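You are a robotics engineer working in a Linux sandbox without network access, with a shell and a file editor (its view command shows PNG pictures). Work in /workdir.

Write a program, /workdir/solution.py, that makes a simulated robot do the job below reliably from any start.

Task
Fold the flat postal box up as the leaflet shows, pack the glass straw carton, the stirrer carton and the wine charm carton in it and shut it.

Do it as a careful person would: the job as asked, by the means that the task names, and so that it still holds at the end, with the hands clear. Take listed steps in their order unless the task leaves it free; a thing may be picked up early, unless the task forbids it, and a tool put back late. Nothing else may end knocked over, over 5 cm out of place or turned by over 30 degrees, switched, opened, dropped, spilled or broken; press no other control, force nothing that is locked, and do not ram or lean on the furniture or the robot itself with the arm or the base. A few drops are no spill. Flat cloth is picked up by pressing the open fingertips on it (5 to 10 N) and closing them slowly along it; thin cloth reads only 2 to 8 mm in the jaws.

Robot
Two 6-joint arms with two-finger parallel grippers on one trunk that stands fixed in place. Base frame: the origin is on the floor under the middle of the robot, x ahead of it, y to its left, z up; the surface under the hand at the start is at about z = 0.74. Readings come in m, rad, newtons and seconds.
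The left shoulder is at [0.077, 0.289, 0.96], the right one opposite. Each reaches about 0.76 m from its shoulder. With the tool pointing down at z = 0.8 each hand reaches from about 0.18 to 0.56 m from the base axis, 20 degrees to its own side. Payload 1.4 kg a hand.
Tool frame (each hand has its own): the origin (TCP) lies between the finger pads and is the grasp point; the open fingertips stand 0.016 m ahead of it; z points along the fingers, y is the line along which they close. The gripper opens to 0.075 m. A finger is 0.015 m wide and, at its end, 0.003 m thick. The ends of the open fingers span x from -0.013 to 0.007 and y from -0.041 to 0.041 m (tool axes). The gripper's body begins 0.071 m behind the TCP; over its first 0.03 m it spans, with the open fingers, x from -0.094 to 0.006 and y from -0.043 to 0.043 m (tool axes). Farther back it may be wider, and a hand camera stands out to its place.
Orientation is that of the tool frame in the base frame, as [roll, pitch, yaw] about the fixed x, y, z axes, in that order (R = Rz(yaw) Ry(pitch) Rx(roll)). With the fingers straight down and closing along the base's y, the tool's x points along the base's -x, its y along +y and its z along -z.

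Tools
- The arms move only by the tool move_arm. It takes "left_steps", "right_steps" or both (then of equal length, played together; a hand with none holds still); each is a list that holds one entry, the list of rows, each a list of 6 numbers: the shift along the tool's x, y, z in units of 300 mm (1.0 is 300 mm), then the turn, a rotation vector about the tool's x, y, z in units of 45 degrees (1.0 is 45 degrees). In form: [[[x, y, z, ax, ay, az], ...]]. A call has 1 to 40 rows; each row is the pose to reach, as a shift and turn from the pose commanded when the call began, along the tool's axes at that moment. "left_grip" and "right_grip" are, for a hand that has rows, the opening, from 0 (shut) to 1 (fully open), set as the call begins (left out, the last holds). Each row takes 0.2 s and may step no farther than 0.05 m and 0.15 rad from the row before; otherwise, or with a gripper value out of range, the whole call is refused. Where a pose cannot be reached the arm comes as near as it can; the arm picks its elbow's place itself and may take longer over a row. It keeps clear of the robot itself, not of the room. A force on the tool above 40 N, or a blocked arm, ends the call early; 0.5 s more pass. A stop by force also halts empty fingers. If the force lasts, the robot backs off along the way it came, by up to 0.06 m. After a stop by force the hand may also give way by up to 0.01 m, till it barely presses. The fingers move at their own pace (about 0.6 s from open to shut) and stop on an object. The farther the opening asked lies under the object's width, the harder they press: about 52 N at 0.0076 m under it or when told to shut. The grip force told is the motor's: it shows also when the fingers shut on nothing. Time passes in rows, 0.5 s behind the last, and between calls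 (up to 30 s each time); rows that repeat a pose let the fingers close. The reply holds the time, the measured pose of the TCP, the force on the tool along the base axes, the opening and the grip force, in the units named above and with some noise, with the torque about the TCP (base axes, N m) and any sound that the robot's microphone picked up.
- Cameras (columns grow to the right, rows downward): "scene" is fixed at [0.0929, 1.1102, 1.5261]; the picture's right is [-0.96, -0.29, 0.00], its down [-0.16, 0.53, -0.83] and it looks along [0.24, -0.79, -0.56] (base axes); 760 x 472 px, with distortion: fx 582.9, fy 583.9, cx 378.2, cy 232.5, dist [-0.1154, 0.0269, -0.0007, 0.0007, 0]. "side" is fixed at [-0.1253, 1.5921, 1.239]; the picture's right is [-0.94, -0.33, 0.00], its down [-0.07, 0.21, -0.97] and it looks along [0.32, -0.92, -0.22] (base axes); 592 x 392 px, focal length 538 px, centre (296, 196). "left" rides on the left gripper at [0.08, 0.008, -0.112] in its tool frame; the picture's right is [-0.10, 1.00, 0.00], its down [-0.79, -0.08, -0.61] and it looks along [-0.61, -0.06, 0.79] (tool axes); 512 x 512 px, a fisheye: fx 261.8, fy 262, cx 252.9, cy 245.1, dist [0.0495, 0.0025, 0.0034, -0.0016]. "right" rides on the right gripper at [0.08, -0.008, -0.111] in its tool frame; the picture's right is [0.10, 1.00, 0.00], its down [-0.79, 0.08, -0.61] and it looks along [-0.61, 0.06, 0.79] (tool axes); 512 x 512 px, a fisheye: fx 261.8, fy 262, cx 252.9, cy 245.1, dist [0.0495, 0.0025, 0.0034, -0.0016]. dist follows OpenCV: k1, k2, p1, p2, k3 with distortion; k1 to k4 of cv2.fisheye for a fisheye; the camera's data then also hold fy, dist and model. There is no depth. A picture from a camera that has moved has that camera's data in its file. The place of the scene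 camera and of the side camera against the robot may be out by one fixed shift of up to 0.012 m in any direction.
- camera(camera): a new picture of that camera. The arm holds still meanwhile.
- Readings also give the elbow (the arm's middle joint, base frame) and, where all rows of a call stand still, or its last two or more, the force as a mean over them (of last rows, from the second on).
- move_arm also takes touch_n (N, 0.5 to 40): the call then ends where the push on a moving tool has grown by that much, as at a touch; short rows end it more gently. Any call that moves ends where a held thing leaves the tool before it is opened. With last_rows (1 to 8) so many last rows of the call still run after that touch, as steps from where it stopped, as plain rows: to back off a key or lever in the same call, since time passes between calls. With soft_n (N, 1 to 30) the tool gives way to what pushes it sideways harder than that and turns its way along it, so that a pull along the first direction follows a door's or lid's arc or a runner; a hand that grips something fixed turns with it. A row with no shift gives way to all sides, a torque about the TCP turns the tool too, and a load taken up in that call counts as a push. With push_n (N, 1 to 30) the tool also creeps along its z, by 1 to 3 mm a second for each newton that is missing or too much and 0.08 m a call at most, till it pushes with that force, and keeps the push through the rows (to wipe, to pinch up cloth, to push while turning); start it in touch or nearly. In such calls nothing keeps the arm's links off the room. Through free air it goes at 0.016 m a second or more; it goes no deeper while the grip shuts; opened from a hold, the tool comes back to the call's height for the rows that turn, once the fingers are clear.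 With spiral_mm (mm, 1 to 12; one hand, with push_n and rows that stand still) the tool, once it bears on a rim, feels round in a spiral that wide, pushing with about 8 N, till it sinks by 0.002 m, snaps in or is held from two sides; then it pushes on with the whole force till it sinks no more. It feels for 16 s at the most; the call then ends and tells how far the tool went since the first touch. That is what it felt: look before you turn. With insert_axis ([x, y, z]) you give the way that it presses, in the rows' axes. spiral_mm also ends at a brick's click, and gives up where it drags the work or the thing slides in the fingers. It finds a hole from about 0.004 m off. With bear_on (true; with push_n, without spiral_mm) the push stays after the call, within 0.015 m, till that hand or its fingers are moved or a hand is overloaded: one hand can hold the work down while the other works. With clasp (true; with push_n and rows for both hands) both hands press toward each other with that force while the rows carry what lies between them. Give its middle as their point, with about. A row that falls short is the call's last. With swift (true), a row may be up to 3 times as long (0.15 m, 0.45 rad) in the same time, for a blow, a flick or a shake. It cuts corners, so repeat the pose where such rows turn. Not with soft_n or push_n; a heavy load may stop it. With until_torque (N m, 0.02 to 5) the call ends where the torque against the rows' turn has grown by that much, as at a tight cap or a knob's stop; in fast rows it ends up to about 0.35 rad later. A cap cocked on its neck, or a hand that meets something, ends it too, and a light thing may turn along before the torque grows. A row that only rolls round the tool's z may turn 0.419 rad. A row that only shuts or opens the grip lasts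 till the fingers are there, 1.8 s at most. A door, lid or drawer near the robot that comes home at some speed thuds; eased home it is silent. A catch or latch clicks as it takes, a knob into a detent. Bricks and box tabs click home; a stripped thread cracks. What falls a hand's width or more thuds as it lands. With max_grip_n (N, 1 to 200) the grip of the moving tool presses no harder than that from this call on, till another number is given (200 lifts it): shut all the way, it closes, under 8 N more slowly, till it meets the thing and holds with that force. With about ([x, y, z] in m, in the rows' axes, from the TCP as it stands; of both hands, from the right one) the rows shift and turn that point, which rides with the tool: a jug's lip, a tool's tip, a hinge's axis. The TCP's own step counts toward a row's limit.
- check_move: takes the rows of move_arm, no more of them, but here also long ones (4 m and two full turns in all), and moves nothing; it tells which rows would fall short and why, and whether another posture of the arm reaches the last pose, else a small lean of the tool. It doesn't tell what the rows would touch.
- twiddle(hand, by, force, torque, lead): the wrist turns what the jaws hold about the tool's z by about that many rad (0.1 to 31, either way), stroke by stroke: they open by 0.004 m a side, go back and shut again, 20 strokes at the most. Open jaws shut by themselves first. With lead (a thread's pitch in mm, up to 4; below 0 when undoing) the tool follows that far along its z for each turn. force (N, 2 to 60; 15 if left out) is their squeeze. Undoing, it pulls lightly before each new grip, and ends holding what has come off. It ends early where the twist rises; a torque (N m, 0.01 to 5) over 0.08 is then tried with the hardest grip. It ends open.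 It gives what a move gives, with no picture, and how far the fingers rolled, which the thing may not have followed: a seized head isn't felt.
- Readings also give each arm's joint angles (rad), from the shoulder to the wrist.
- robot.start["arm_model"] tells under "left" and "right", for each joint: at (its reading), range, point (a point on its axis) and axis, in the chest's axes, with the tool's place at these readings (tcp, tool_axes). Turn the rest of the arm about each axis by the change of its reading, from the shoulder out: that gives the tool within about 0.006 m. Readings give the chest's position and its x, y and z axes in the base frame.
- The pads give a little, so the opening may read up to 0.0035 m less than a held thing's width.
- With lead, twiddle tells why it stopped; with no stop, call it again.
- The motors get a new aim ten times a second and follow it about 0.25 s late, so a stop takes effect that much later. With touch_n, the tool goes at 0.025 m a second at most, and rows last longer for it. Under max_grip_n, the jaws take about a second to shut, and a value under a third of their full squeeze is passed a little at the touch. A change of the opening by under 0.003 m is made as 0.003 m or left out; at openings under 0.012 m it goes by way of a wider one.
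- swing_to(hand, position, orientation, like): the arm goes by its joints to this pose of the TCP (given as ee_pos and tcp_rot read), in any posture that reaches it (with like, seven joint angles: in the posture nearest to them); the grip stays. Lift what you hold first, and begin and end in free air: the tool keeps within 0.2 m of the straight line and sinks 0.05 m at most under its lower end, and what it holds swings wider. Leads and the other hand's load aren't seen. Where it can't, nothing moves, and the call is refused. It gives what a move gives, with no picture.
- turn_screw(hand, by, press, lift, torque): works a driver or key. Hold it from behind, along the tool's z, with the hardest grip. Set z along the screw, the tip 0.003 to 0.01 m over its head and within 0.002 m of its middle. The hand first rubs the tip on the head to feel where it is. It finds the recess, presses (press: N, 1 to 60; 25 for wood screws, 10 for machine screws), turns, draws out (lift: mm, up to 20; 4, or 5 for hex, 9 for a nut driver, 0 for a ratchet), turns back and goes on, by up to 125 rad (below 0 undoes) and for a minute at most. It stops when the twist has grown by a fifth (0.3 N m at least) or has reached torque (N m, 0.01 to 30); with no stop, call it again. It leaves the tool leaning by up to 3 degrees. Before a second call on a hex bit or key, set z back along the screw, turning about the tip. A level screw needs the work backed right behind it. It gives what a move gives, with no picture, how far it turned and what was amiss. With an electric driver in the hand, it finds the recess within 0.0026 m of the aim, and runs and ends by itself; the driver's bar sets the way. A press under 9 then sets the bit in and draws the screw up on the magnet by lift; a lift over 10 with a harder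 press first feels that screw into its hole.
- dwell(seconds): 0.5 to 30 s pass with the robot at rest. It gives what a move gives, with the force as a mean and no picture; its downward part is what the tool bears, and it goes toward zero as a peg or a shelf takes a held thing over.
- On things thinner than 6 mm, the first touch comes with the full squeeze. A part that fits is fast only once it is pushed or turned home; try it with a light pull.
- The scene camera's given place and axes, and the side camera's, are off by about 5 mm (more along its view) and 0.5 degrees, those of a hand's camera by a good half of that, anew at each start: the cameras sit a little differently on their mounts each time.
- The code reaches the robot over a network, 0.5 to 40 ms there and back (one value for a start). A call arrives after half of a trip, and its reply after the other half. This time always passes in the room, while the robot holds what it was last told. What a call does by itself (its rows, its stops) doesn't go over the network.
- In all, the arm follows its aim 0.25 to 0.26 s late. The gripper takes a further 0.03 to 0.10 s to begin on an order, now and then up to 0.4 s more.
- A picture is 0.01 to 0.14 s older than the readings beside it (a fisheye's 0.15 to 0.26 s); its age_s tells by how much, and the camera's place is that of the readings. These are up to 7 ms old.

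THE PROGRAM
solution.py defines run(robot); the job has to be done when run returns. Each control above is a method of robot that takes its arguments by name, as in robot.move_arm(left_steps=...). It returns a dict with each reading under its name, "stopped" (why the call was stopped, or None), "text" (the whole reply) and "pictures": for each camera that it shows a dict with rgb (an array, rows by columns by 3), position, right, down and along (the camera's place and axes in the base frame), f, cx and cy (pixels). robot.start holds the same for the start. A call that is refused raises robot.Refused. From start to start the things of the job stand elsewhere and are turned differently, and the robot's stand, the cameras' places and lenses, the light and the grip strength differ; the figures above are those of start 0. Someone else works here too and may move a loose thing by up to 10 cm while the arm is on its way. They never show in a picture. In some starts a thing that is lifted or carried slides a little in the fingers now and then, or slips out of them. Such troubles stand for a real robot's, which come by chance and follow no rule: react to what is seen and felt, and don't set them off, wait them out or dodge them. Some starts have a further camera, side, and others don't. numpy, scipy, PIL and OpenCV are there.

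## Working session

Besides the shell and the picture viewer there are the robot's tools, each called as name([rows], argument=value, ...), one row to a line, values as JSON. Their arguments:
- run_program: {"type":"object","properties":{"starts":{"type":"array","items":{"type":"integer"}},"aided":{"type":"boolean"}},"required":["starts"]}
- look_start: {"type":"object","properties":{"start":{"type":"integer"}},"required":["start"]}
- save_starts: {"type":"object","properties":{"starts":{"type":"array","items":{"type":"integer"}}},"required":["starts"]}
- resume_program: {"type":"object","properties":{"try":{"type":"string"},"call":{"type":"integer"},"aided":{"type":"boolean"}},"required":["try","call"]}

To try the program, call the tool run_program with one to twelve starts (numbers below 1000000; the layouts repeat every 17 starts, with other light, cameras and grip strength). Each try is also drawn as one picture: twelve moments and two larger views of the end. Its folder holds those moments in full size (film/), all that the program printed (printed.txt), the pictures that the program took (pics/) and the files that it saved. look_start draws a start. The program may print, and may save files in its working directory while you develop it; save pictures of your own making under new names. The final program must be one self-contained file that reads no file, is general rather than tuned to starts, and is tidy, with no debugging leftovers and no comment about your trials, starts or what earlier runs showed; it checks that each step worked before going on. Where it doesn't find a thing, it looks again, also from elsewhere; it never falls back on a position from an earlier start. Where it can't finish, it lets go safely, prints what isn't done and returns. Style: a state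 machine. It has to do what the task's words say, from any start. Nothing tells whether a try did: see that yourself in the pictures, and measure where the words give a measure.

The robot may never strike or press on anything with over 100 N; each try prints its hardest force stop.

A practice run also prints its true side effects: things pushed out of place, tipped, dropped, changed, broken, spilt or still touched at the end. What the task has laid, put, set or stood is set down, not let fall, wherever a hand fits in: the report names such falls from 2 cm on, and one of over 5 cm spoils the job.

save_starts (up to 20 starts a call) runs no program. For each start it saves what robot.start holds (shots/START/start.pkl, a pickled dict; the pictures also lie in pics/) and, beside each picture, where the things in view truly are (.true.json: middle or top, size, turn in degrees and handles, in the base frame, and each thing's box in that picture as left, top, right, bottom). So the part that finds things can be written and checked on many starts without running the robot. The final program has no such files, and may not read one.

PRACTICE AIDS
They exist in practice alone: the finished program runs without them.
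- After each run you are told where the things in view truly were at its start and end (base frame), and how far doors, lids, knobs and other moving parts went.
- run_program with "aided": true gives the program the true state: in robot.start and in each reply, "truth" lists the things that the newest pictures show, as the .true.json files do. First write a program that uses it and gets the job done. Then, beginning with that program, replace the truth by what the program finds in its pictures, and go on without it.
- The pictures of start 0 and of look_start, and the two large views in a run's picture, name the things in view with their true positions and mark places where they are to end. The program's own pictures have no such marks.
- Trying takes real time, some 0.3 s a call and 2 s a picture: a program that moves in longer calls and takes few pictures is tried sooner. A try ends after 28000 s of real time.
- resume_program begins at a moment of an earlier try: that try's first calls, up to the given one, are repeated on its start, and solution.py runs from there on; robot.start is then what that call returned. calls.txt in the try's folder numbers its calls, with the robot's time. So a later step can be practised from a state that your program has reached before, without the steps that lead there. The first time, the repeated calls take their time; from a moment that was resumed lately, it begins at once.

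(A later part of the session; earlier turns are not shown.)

run_program(starts=[201,202,203,204,205,206])

```text
start 201: the program ran to its end; ended at 1915 s after 1094 calls; force stops 1, the hardest at 40 N; side effects: none; picture: runs/116_start201/film.png
truly, at the start (base frame, m): flat postal box middle [0.471, 0.21, 0.741], turned -38.0 degrees; glass straw carton middle [0.414, -0.098, 0.753], turned -66.0 degrees; flat postal box inside top [0.472, 0.212, 0.743], turned -38.0 degrees; stirrer carton middle [0.343, -0.125, 0.753], turned -69.0 degrees; wine charm carton middle [0.275, -0.15, 0.754], turned -72.0 degrees; white order tray middle [0.343, -0.125, 0.746], turned -69.0 degrees; flat postal box left front ear middle [0.307, 0.208, 0.741], turned to -0.0 degrees (shut 90.0, open 0.0); flat postal box front wall middle [0.408, 0.129, 0.741], turned to -0.0 degrees (shut 90.0, open 0.0); flat postal box wall top middle [0.39, 0.105, 0.741], turned to -0.0 degrees (shut 90.0, open 0.0); flat postal box left side middle [0.37, 0.289, 0.741], turned to 0.0 degrees (shut 90.0, open 0.0); flat postal box inner wall middle [0.372, 0.082, 0.741], turned to 0.0 degrees (shut 90.0, open 0.0); flat postal box left back ear middle [0.433, 0.37, 0.741], turned to 0.0 degrees (shut 90.0, open 0.0); flat postal box right front ear middle [0.509, 0.051, 0.741], turned to -0.0 degrees (shut 90.0, open 0.0); flat postal box back wall middle [0.535, 0.292, 0.741], turned to -0.0 degrees (shut 90.0, open 0.0); flat postal box right side middle [0.573, 0.132, 0.741], turned to 0.0 degrees (shut 90.0, open 0.0); flat postal box right back ear middle [0.635, 0.213, 0.741], turned to 0.0 degrees (shut 90.0, open 0.0)
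truly, at the end (base frame, m): flat postal box middle [0.371, 0.145, 0.741], turned 2.0 degrees; glass straw carton middle [0.368, 0.157, 0.752], turned -88.0 degrees; flat postal box inside top [0.371, 0.147, 0.743], turned 2.0 degrees; stirrer carton middle [0.419, 0.155, 0.752], turned -88.0 degrees; wine charm carton middle [0.317, 0.149, 0.753], turned -88.0 degrees; white order tray middle [0.342, -0.124, 0.746], turned -69.0 degrees; flat postal box back wall middle [0.368, 0.223, 0.768], turned to 87.9 degrees (shut 90.0, open 0.0); flat postal box right back ear middle [0.44, 0.22, 0.768], turned to 91.4 degrees (shut 90.0, open 0.0); flat postal box left back ear middle [0.296, 0.215, 0.768], turned to 90.6 degrees (shut 90.0, open 0.0); flat postal box lid middle [0.37, 0.152, 0.792], turned to 94.1 degrees (shut 90.0, open 0.0); flat postal box right lid wing middle [0.465, 0.153, 0.772], turned to 96.2 degrees (shut 90.0, open 0.0); flat postal box left lid wing middle [0.278, 0.146, 0.772], turned to 101.3 degrees (shut 90.0, open 0.0); flat postal box right side middle [0.472, 0.149, 0.768], turned to 90.8 degrees (shut 90.0, open 0.0); flat postal box left side middle [0.269, 0.141, 0.768], turned to 90.2 degrees (shut 90.0, open 0.0); flat postal box wall top middle [0.374, 0.072, 0.795], turned to 86.2 degrees (shut 90.0, open 0.0); yellow t-shirt middle [0.579, -0.428, 0.772], its own corners (two of the hem, then the upper outer ends) [[0.575, -0.349, 0.741], [0.583, -0.421, 0.741], [0.481, -0.477, 0.741], [0.656, -0.373, 0.741]], the middle of its top edge [0.557, -0.512, 0.745], 20% lying open
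truly, parts that move: flat postal box left front ear turns from 90 (shut) to 0 (open) degrees: -0 at the start, -54.1 to 160.4 on the way, 89.6 at the end; flat postal box front wall turns from 90 (shut) to 0 (open) degrees: -0 at the start, -2.2 to 90.6 on the way, 89.5 at the end; flat postal box wall top turns from 90 (shut) to 0 (open) degrees: -0 at the start, -0.3 to 98.7 on the way, 86.2 at the end; flat postal box left side turns from 90 (shut) to 0 (open) degrees: 0 at the start, 0 to 155 on the way, 90.2 at the end; flat postal box inner wall turns from 90 (shut) to 0 (open) degrees: 0 at the start, -0.1 to 109.5 on the way, 93 at the end; flat postal box left back ear turns from 90 (shut) to 0 (open) degrees: 0 at the start, -54.4 to 161.1 on the way, 90.6 at the end; flat postal box right front ear turns from 90 (shut) to 0 (open) degrees: -0 at the start, -75 to 159.7 on the way, 89.6 at the end; flat postal box back wall turns from 90 (shut) to 0 (open) degrees: -0 at the start, -2.1 to 88.9 on the way, 87.9 at the end
In state fold_sides: stopped in row 2 (left hand): the force on the tool passed its limit at 40 N (the readings are from after the stop); the commanded pose is now the measured one.

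start 202: the program ran to its end; ended at 2140 s after 1264 calls; force stops 2, the hardest at 40 N; side effects: none; picture: runs/116_start202/film.png
truly, at the start (base frame, m): flat postal box middle [0.403, 0.165, 0.741], turned -97.0 degrees; glass straw carton middle [0.551, -0.222, 0.753], turned -145.0 degrees; flat postal box inside top [0.404, 0.165, 0.743], turned -97.0 degrees; stirrer carton middle [0.511, -0.159, 0.753], turned -148.0 degrees; wine charm carton middle [0.472, -0.097, 0.754], turned -151.0 degrees; flat postal box right front ear middle [0.285, 0.051, 0.741], turned to -0.0 degrees (shut 90.0, open 0.0); flat postal box wall top middle [0.271, 0.182, 0.741], turned to -0.0 degrees (shut 90.0, open 0.0); flat postal box front wall middle [0.3, 0.178, 0.741], turned to -0.0 degrees (shut 90.0, open 0.0); flat postal box inner wall middle [0.242, 0.186, 0.741], turned to -0.0 degrees (shut 90.0, open 0.0); flat postal box right side middle [0.386, 0.038, 0.741], turned to 0.0 degrees (shut 90.0, open 0.0); flat postal box right back ear middle [0.488, 0.025, 0.741], turned to 0.0 degrees (shut 90.0, open 0.0); flat postal box left front ear middle [0.318, 0.305, 0.741], turned to -0.0 degrees (shut 90.0, open 0.0); flat postal box back wall middle [0.505, 0.151, 0.741], turned to -0.0 degrees (shut 90.0, open 0.0); flat postal box left side middle [0.419, 0.292, 0.741], turned to 0.0 degrees (shut 90.0, open 0.0); flat postal box left back ear middle [0.521, 0.279, 0.741], turned to 0.0 degrees (shut 90.0, open 0.0); flat postal box right lid wing middle [0.59, 0.022, 0.741], turned to 0.0 degrees (shut 90.0, open 0.0)
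truly, at the end (base frame, m): flat postal box middle [0.415, 0.145, 0.741], turned -11.0 degrees; glass straw carton middle [0.414, 0.154, 0.752], turned -101.0 degrees; flat postal box inside top [0.415, 0.147, 0.743], turned -11.0 degrees; stirrer carton middle [0.461, 0.139, 0.752], turned -103.0 degrees; wine charm carton middle [0.361, 0.162, 0.753], turned -101.0 degrees; flat postal box left back ear middle [0.357, 0.229, 0.768], turned to 92.2 degrees (shut 90.0, open 0.0); flat postal box back wall middle [0.429, 0.221, 0.768], turned to 87.9 degrees (shut 90.0, open 0.0); white order tray middle [0.511, -0.158, 0.746], turned -148.0 degrees; flat postal box lid middle [0.416, 0.152, 0.793], turned to 93.3 degrees (shut 90.0, open 0.0); flat postal box left lid wing middle [0.324, 0.166, 0.773], turned to 100.7 degrees (shut 90.0, open 0.0); flat postal box right back ear middle [0.499, 0.203, 0.768], turned to 92.4 degrees (shut 90.0, open 0.0); flat postal box left side middle [0.315, 0.164, 0.768], turned to 89.8 degrees (shut 90.0, open 0.0); flat postal box wall top middle [0.401, 0.073, 0.795], turned to 86.1 degrees (shut 90.0, open 0.0); flat postal box right lid wing middle [0.51, 0.131, 0.773], turned to 92.6 degrees (shut 90.0, open 0.0); flat postal box front wall middle [0.401, 0.07, 0.768], turned to 89.5 degrees (shut 90.0, open 0.0); flat postal box right side middle [0.514, 0.126, 0.768], turned to 91.0 degrees (shut 90.0, open 0.0)
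truly, parts that move: flat postal box right front ear turns from 90 (shut) to 0 (open) degrees: -0 at the start, -75.7 to 158.9 on the way, 89.6 at the end; flat postal box wall top turns from 90 (shut) to 0 (open) degrees: -0 at the start, -0.3 to 98.6 on the way, 86.1 at the end; flat postal box front wall turns from 90 (shut) to 0 (open) degrees: -0 at the start, -1.7 to 90.6 on the way, 89.5 at the end; flat postal box inner wall turns from 90 (shut) to 0 (open) degrees: -0 at the start, -0.1 to 109.4 on the way, 93.1 at the end; flat postal box right side turns from 90 (shut) to 0 (open) degrees: 0 at the start, 0 to 160.3 on the way, 91 at the end; flat postal box right back ear turns from 90 (shut) to 0 (open) degrees: 0 at the start, -75.6 to 161.4 on the way, 92.4 at the end; flat postal box left front ear turns from 90 (shut) to 0 (open) degrees: -0 at the start, -71.9 to 161 on the way, 89.6 at the end; flat postal box back wall turns from 90 (shut) to 0 (open) degrees: -0 at the start, -0.8 to 88.9 on the way, 87.9 at the end
In state fold_sides: stopped in row 1 (left hand): the force on the tool passed its limit at 40 N (the readings are from after the stop); the commanded pose is now the measured one.
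In state fold_wings: stopped in row 1 (left hand): the force on the tool passed its limit at 40 N (the readings are from after the stop); the commanded pose is now the measured one.
In state pack: the stirrer carton is not where it was.
In state pack: the stirrer carton is not where it was.
In state pack: the stirrer carton is not where it was.

start 203: the program ran to its end; ended at 1654 s after 928 calls; force stops 0; side effects: none; picture: runs/116_start203/film.png
truly, at the start (base frame, m): flat postal box middle [0.409, 0.248, 0.741], turned -79.0 degrees; glass straw carton middle [0.516, -0.158, 0.753], turned -167.0 degrees; flat postal box inside top [0.411, 0.248, 0.743], turned -79.0 degrees; stirrer carton middle [0.503, -0.085, 0.753], turned -170.0 degrees; wine charm carton middle [0.49, -0.013, 0.754], turned -173.0 degrees; flat postal box front wall middle [0.307, 0.228, 0.741], turned to -0.0 degrees (shut 90.0, open 0.0); flat postal box wall top middle [0.278, 0.222, 0.741], turned to -0.0 degrees (shut 90.0, open 0.0); flat postal box inner wall middle [0.249, 0.216, 0.741], turned to 0.0 degrees (shut 90.0, open 0.0); flat postal box right front ear middle [0.333, 0.102, 0.741], turned to -0.0 degrees (shut 90.0, open 0.0); flat postal box left front ear middle [0.284, 0.354, 0.741], turned to -0.0 degrees (shut 90.0, open 0.0); flat postal box right side middle [0.433, 0.122, 0.741], turned to 0.0 degrees (shut 90.0, open 0.0); flat postal box left side middle [0.384, 0.373, 0.741], turned to 0.0 degrees (shut 90.0, open 0.0); yellow t-shirt middle [0.579, -0.328, 0.772], its own corners (two of the hem, then the upper outer ends) [[0.575, -0.249, 0.741], [0.583, -0.321, 0.741], [0.481, -0.377, 0.741], [0.656, -0.273, 0.741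]], the middle of its top edge [0.557, -0.412, 0.745], 20% lying open; flat postal box back wall middle [0.51, 0.267, 0.741], turned to -0.0 degrees (shut 90.0, open 0.0); flat postal box right back ear middle [0.534, 0.141, 0.741], turned to 0.0 degrees (shut 90.0, open 0.0); flat postal box left back ear middle [0.485, 0.393, 0.741], turned to 0.0 degrees (shut 90.0, open 0.0)
truly, at the end (base frame, m): flat postal box middle [0.418, 0.171, 0.741], turned -10.0 degrees; glass straw carton middle [0.419, 0.18, 0.752], turned -101.0 degrees; flat postal box inside top [0.419, 0.172, 0.743], turned -10.0 degrees; stirrer carton middle [0.466, 0.167, 0.752], turned -101.0 degrees; wine charm carton middle [0.366, 0.192, 0.753], turned -100.0 degrees; flat postal box left back ear middle [0.36, 0.254, 0.768], turned to 92.3 degrees (shut 90.0, open 0.0); flat postal box back wall middle [0.432, 0.247, 0.768], turned to 87.9 degrees (shut 90.0, open 0.0); flat postal box lid middle [0.42, 0.177, 0.793], turned to 93.5 degrees (shut 90.0, open 0.0); flat postal box left lid wing middle [0.328, 0.19, 0.773], turned to 101.9 degrees (shut 90.0, open 0.0); flat postal box right back ear middle [0.501, 0.23, 0.768], turned to 92.2 degrees (shut 90.0, open 0.0); flat postal box left side middle [0.319, 0.188, 0.768], turned to 90.5 degrees (shut 90.0, open 0.0); yellow t-shirt middle [0.579, -0.328, 0.772], its own corners (two of the hem, then the upper outer ends) [[0.575, -0.249, 0.741], [0.583, -0.321, 0.741], [0.481, -0.377, 0.741], [0.656, -0.273, 0.741]], the middle of its top edge [0.557, -0.412, 0.745], 20% lying open; white order tray middle [0.503, -0.084, 0.746], turned -170.0 degrees; flat postal box right lid wing middle [0.513, 0.159, 0.773], turned to 95.4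 degrees (shut 90.0, open 0.0); flat postal box wall top middle [0.406, 0.098, 0.795], turned to 87.6 degrees (shut 90.0, open 0.0); flat postal box right side middle [0.518, 0.154, 0.768], turned to 90.7 degrees (shut 90.0, open 0.0)
truly, parts that move: flat postal box front wall turns from 90 (shut) to 0 (open) degrees: -0 at the start, -1.7 to 90.6 on the way, 89.5 at the end; flat postal box wall top turns from 90 (shut) to 0 (open) degrees: -0 at the start, -0.3 to 98.7 on the way, 87.6 at the end; flat postal box inner wall turns from 90 (shut) to 0 (open) degrees: 0 at the start, 0 to 109.1 on the way, 91.6 at the end; flat postal box right front ear turns from 90 (shut) to 0 (open) degrees: -0 at the start, -75.8 to 161.1 on the way, 89.6 at the end; flat postal box left front ear turns from 90 (shut) to 0 (open) degrees: -0 at the start, -64.9 to 161.1 on the way, 89.6 at the end; flat postal box right side turns from 90 (shut) to 0 (open) degrees: 0 at the start, 0 to 160.4 on the way, 90.7 at the end; flat postal box left side turns from 90 (shut) to 0 (open) degrees: 0 at the start, 0 to 158.3 on the way, 90.5 at the end; flat postal box back wall turns from 90 (shut) to 0 (open) degrees: -0 at the start, -7.1 to 90.1 on the way, 87.9 at the end

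start 204: the program ran to its end; ended at 1619 s after 925 calls; force stops 0; side effects: none; picture: runs/116_start204/film.png
truly, at the start (base frame, m): flat postal box middle [0.393, 0.166, 0.741], turned -92.0 degrees; glass straw carton middle [0.25, -0.158, 0.753], turned 71.0 degrees; flat postal box inside top [0.395, 0.166, 0.743], turned -92.0 degrees; stirrer carton middle [0.319, -0.185, 0.753], turned 68.0 degrees; wine charm carton middle [0.387, -0.213, 0.754], turned 65.0 degrees; white order tray middle [0.319, -0.185, 0.746], turned 68.0 degrees; flat postal box right front ear middle [0.287, 0.041, 0.741], turned to -0.0 degrees (shut 90.0, open 0.0); flat postal box wall top middle [0.26, 0.17, 0.741], turned to -0.0 degrees (shut 90.0, open 0.0); flat postal box front wall middle [0.29, 0.169, 0.741], turned to -0.0 degrees (shut 90.0, open 0.0); flat postal box inner wall middle [0.231, 0.171, 0.741], turned to 0.0 degrees (shut 90.0, open 0.0); flat postal box right side middle [0.39, 0.038, 0.741], turned to 0.0 degrees (shut 90.0, open 0.0); flat postal box right back ear middle [0.492, 0.035, 0.741], turned to 0.0 degrees (shut 90.0, open 0.0); flat postal box left front ear middle [0.295, 0.297, 0.741], turned to -0.0 degrees (shut 90.0, open 0.0); flat postal box left side middle [0.397, 0.294, 0.741], turned to 0.0 degrees (shut 90.0, open 0.0); flat postal box back wall middle [0.497, 0.162, 0.741], turned to -0.0 degrees (shut 90.0, open 0.0); flat postal box right lid wing middle [0.594, 0.042, 0.741], turned to 0.0 degrees (shut 90.0, open 0.0)
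truly, at the end (base frame, m): flat postal box middle [0.357, 0.141, 0.741], turned -8.0 degrees; glass straw carton middle [0.357, 0.151, 0.752], turned 81.0 degrees; flat postal box inside top [0.357, 0.143, 0.743], turned -8.0 degrees; stirrer carton middle [0.404, 0.136, 0.752], turned 80.0 degrees; wine charm carton middle [0.303, 0.156, 0.753], turned 81.0 degrees; white order tray middle [0.319, -0.185, 0.746], turned 68.0 degrees; flat postal box back wall middle [0.368, 0.218, 0.768], turned to 87.9 degrees (shut 90.0, open 0.0); flat postal box left back ear middle [0.296, 0.223, 0.768], turned to 92.0 degrees (shut 90.0, open 0.0); flat postal box right back ear middle [0.439, 0.202, 0.768], turned to 92.5 degrees (shut 90.0, open 0.0); flat postal box lid middle [0.358, 0.148, 0.793], turned to 93.1 degrees (shut 90.0, open 0.0); flat postal box left lid wing middle [0.264, 0.159, 0.773], turned to 98.2 degrees (shut 90.0, open 0.0); flat postal box left side middle [0.256, 0.156, 0.768], turned to 89.8 degrees (shut 90.0, open 0.0); flat postal box right lid wing middle [0.451, 0.131, 0.773], turned to 96.7 degrees (shut 90.0, open 0.0); flat postal box wall top middle [0.346, 0.069, 0.795], turned to 86.5 degrees (shut 90.0, open 0.0); flat postal box right side middle [0.457, 0.126, 0.768], turned to 91.0 degrees (shut 90.0, open 0.0); flat postal box right front ear middle [0.417, 0.058, 0.768], turned to 89.6 degrees (shut 90.0, open 0.0)
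truly, parts that move: flat postal box right front ear turns from 90 (shut) to 0 (open) degrees: -0 at the start, -74.9 to 160.7 on the way, 89.6 at the end; flat postal box wall top turns from 90 (shut) to 0 (open) degrees: -0 at the start, -0.3 to 98.6 on the way, 86.5 at the end; flat postal box front wall turns from 90 (shut) to 0 (open) degrees: -0 at the start, -4 to 90.6 on the way, 89.5 at the end; flat postal box inner wall turns from 90 (shut) to 0 (open) degrees: 0 at the start, 0 to 109.1 on the way, 92.7 at the end; flat postal box right side turns from 90 (shut) to 0 (open) degrees: 0 at the start, 0 to 160 on the way, 91 at the end; flat postal box right back ear turns from 90 (shut) to 0 (open) degrees: 0 at the start, -74.8 to 162 on the way, 92.5 at the end; flat postal box left front ear turns from 90 (shut) to 0 (open) degrees: -0 at the start, -60.6 to 160 on the way, 89.6 at the end; flat postal box left side turns from 90 (shut) to 0 (open) degrees: 0 at the start, 0 to 155.6 on the way, 89.8 at the end

start 205: the program ran to its end; ended at 2285 s after 1297 calls; force stops 0; side effects: none; picture: runs/116_start205/film.png
truly, at the start (base frame, m): flat postal box middle [0.352, 0.164, 0.741], turned -106.0 degrees; glass straw carton middle [0.329, -0.269, 0.753], turned 157.0 degrees; flat postal box inside top [0.354, 0.164, 0.743], turned -106.0 degrees; stirrer carton middle [0.362, -0.202, 0.753], turned 154.0 degrees; wine charm carton middle [0.395, -0.137, 0.754], turned 151.0 degrees; flat postal box right side middle [0.316, 0.042, 0.741], turned to 0.0 degrees (shut 90.0, open 0.0); flat postal box front wall middle [0.253, 0.194, 0.741], turned to -0.0 degrees (shut 90.0, open 0.0); flat postal box right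 front ear middle [0.218, 0.071, 0.741], turned to -0.0 degrees (shut 90.0, open 0.0); flat postal box wall top middle [0.225, 0.202, 0.741], turned to -0.0 degrees (shut 90.0, open 0.0); flat postal box back wall middle [0.451, 0.135, 0.741], turned to -0.0 degrees (shut 90.0, open 0.0); flat postal box right back ear middle [0.414, 0.013, 0.741], turned to 0.0 degrees (shut 90.0, open 0.0); flat postal box inner wall middle [0.196, 0.21, 0.741], turned to -0.0 degrees (shut 90.0, open 0.0); white order tray middle [0.362, -0.202, 0.746], turned 154.0 degrees; flat postal box left side middle [0.389, 0.287, 0.741], turned to 0.0 degrees (shut 90.0, open 0.0); flat postal box left front ear middle [0.29, 0.316, 0.741], turned to -0.0 degrees (shut 90.0, open 0.0); flat postal box left back ear middle [0.487, 0.258, 0.741], turned to 0.0 degrees (shut 90.0, open 0.0)
truly, at the end (base frame, m): flat postal box middle [0.377, 0.121, 0.741], turned -8.0 degrees; glass straw carton middle [0.38, 0.131, 0.752], turned -99.0 degrees; flat postal box inside top [0.378, 0.123, 0.743], turned -8.0 degrees; stirrer carton middle [0.429, 0.12, 0.752], turned -99.0 degrees; wine charm carton middle [0.323, 0.134, 0.753], turned -100.0 degrees; white order tray middle [0.364, -0.2, 0.746], turned 154.0 degrees; flat postal box left back ear middle [0.317, 0.203, 0.768], turned to 91.0 degrees (shut 90.0, open 0.0); flat postal box back wall middle [0.389, 0.198, 0.768], turned to 87.8 degrees (shut 90.0, open 0.0); flat postal box right back ear middle [0.459, 0.182, 0.768], turned to 91.7 degrees (shut 90.0, open 0.0); flat postal box lid middle [0.378, 0.128, 0.793], turned to 93.4 degrees (shut 90.0, open 0.0); flat postal box wall top middle [0.367, 0.048, 0.794], turned to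 91.0 degrees (shut 90.0, open 0.0); flat postal box left lid wing middle [0.285, 0.139, 0.773], turned to 99.1 degrees (shut 90.0, open 0.0); flat postal box left side middle [0.277, 0.136, 0.768], turned to 90.0 degrees (shut 90.0, open 0.0); flat postal box front wall middle [0.366, 0.045, 0.768], turned to 89.5 degrees (shut 90.0, open 0.0); flat postal box right front ear middle [0.438, 0.038, 0.768], turned to 89.6 degrees (shut 90.0, open 0.0); flat postal box inner wall middle [0.367, 0.052, 0.768], turned to 88.2 degrees (shut 90.0, open 0.0)
truly, parts that move: flat postal box right side turns from 90 (shut) to 0 (open) degrees: 0 at the start, 0 to 159.6 on the way, 90.9 at the end; flat postal box front wall turns from 90 (shut) to 0 (open) degrees: -0 at the start, -3.5 to 90.6 on the way, 89.5 at the end; flat postal box right front ear turns from 90 (shut) to 0 (open) degrees: -0 at the start, -73.6 to 160.4 on the way, 89.6 at the end; flat postal box wall top turns from 90 (shut) to 0 (open) degrees: -0 at the start, -0.3 to 98.7 on the way, 91 at the end; flat postal box back wall turns from 90 (shut) to 0 (open) degrees: -0 at the start, -1.6 to 88.9 on the way, 87.8 at the end; flat postal box right back ear turns from 90 (shut) to 0 (open) degrees: 0 at the start, -73.5 to 161 on the way, 91.7 at the end; flat postal box inner wall turns from 90 (shut) to 0 (open) degrees: -0 at the start, -0.1 to 110.1 on the way, 88.2 at the end; flat postal box left side turns from 90 (shut) to 0 (open) degrees: 0 at the start, 0 to 159.2 on the way, 90 at the end

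start 206: the program ran to its end; ended at 1708 s after 963 calls; force stops 0; side effects: none; picture: runs/116_start206/film.png
truly, at the start (base frame, m): flat postal box middle [0.449, 0.145, 0.741], turned -89.0 degrees; glass straw carton middle [0.455, -0.109, 0.753], turned 21.0 degrees; flat postal box inside top [0.45, 0.145, 0.743], turned -89.0 degrees; stirrer carton middle [0.478, -0.18, 0.753], turned 18.0 degrees; wine charm carton middle [0.501, -0.249, 0.754], turned 15.0 degrees; flat postal box wall top middle [0.315, 0.144, 0.741], turned to -0.0 degrees (shut 90.0, open 0.0); flat postal box front wall middle [0.345, 0.144, 0.741], turned to -0.0 degrees (shut 90.0, open 0.0); flat postal box right front ear middle [0.347, 0.016, 0.741], turned to -0.0 degrees (shut 90.0, open 0.0); flat postal box inner wall middle [0.286, 0.143, 0.741], turned to -0.0 degrees (shut 90.0, open 0.0); white order tray middle [0.478, -0.18, 0.746], turned 18.0 degrees; flat postal box right side middle [0.45, 0.017, 0.741], turned to 0.0 degrees (shut 90.0, open 0.0); flat postal box left front ear middle [0.345, 0.272, 0.741], turned to -0.0 degrees (shut 90.0, open 0.0); flat postal box left side middle [0.447, 0.273, 0.741], turned to 0.0 degrees (shut 90.0, open 0.0); flat postal box back wall middle [0.552, 0.146, 0.741], turned to -0.0 degrees (shut 90.0, open 0.0); flat postal box right back ear middle [0.552, 0.018, 0.741], turned to 0.0 degrees (shut 90.0, open 0.0); flat postal box left back ear middle [0.55, 0.274, 0.741], turned to 0.0 degrees (shut 90.0, open 0.0)
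truly, at the end (base frame, m): flat postal box middle [0.407, 0.148, 0.741], turned -19.0 degrees; glass straw carton middle [0.411, 0.159, 0.752], turned 70.0 degrees; flat postal box inside top [0.408, 0.15, 0.743], turned -19.0 degrees; stirrer carton middle [0.455, 0.137, 0.752], turned 70.0 degrees; wine charm carton middle [0.359, 0.173, 0.753], turned 70.0 degrees; flat postal box left back ear middle [0.363, 0.241, 0.768], turned to 91.6 degrees (shut 90.0, open 0.0); white order tray middle [0.478, -0.18, 0.746], turned 18.0 degrees; flat postal box back wall middle [0.433, 0.221, 0.768], turned to 87.8 degrees (shut 90.0, open 0.0); flat postal box left lid wing middle [0.32, 0.183, 0.774], turned to 100.7 degrees (shut 90.0, open 0.0); flat postal box lid middle [0.409, 0.155, 0.794], turned to 92.5 degrees (shut 90.0, open 0.0); flat postal box left side middle [0.311, 0.182, 0.768], turned to 89.7 degrees (shut 90.0, open 0.0); flat postal box right back ear middle [0.499, 0.193, 0.768], turned to 91.6 degrees (shut 90.0, open 0.0); flat postal box wall top middle [0.383, 0.079, 0.795], turned to 86.4 degrees (shut 90.0, open 0.0); flat postal box left front ear middle [0.315, 0.103, 0.768], turned to 89.6 degrees (shut 90.0, open 0.0); flat postal box right lid wing middle [0.498, 0.12, 0.774], turned to 95.8 degrees (shut 90.0, open 0.0); flat postal box right front ear middle [0.451, 0.055, 0.768], turned to 89.6 degrees (shut 90.0, open 0.0)
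truly, parts that move: flat postal box wall top turns from 90 (shut) to 0 (open) degrees: -0 at the start, -0.3 to 98.4 on the way, 86.4 at the end; flat postal box front wall turns from 90 (shut) to 0 (open) degrees: -0 at the start, -3.5 to 90.6 on the way, 89.5 at the end; flat postal box right front ear turns from 90 (shut) to 0 (open) degrees: -0 at the start, -76.2 to 159.3 on the way, 89.6 at the end; flat postal box inner wall turns from 90 (shut) to 0 (open) degrees: -0 at the start, -0.1 to 109.6 on the way, 92.8 at the end; flat postal box right side turns from 90 (shut) to 0 (open) degrees: 0 at the start, 0 to 160.6 on the way, 89.9 at the end; flat postal box left front ear turns from 90 (shut) to 0 (open) degrees: -0 at the start, -45.6 to 160.9 on the way, 89.6 at the end; flat postal box left side turns from 90 (shut) to 0 (open) degrees: 0 at the start, 0 to 152.6 on the way, 89.7 at the end; flat postal box back wall turns from 90 (shut) to 0 (open) degrees: -0 at the start, -1.6 to 90.6 on the way, 87.8 at the end
```

View /workdir/runs/116_start202/film.png

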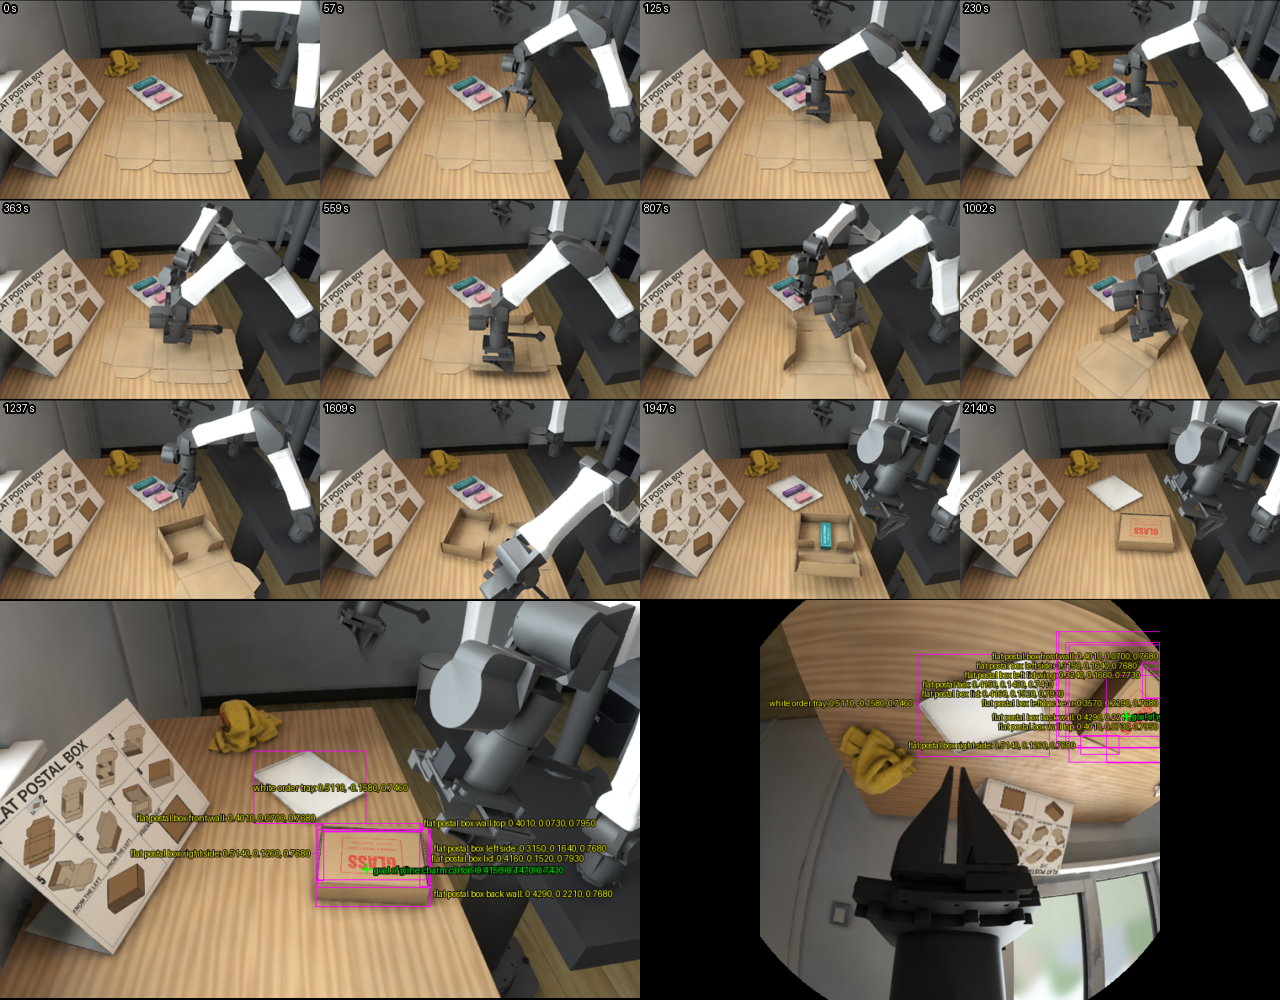

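```bash
cd /workdir; cp solution.py bak/solution_116.py; cp -r src bak/src_116; for d in runs/116*; do echo $d; cat $d/printed.txt; done; ls runs/116_start202; ls runs/116_start202/pics | wc -l
```

```text
runs/116_start201
In state fold_sides: stopped in row 2 (left hand): the force on the tool passed its limit at 40 N (the readings are from after the stop); the commanded pose is now the measured one.
runs/116_start202
In state fold_sides: stopped in row 1 (left hand): the force on the tool passed its limit at 40 N (the readings are from after the stop); the commanded pose is now the measured one.
In state fold_wings: stopped in row 1 (left hand): the force on the tool passed its limit at 40 N (the readings are from after the stop); the commanded pose is now the measured one.
In state pack: the stirrer carton is not where it was.
In state pack: the stirrer carton is not where it was.
In state pack: the stirrer carton is not where it was.
runs/116_start203
runs/116_start204
runs/116_start205
runs/116_start206
calls.txt
film
film.png
pics
printed.txt
solution.py
384
```

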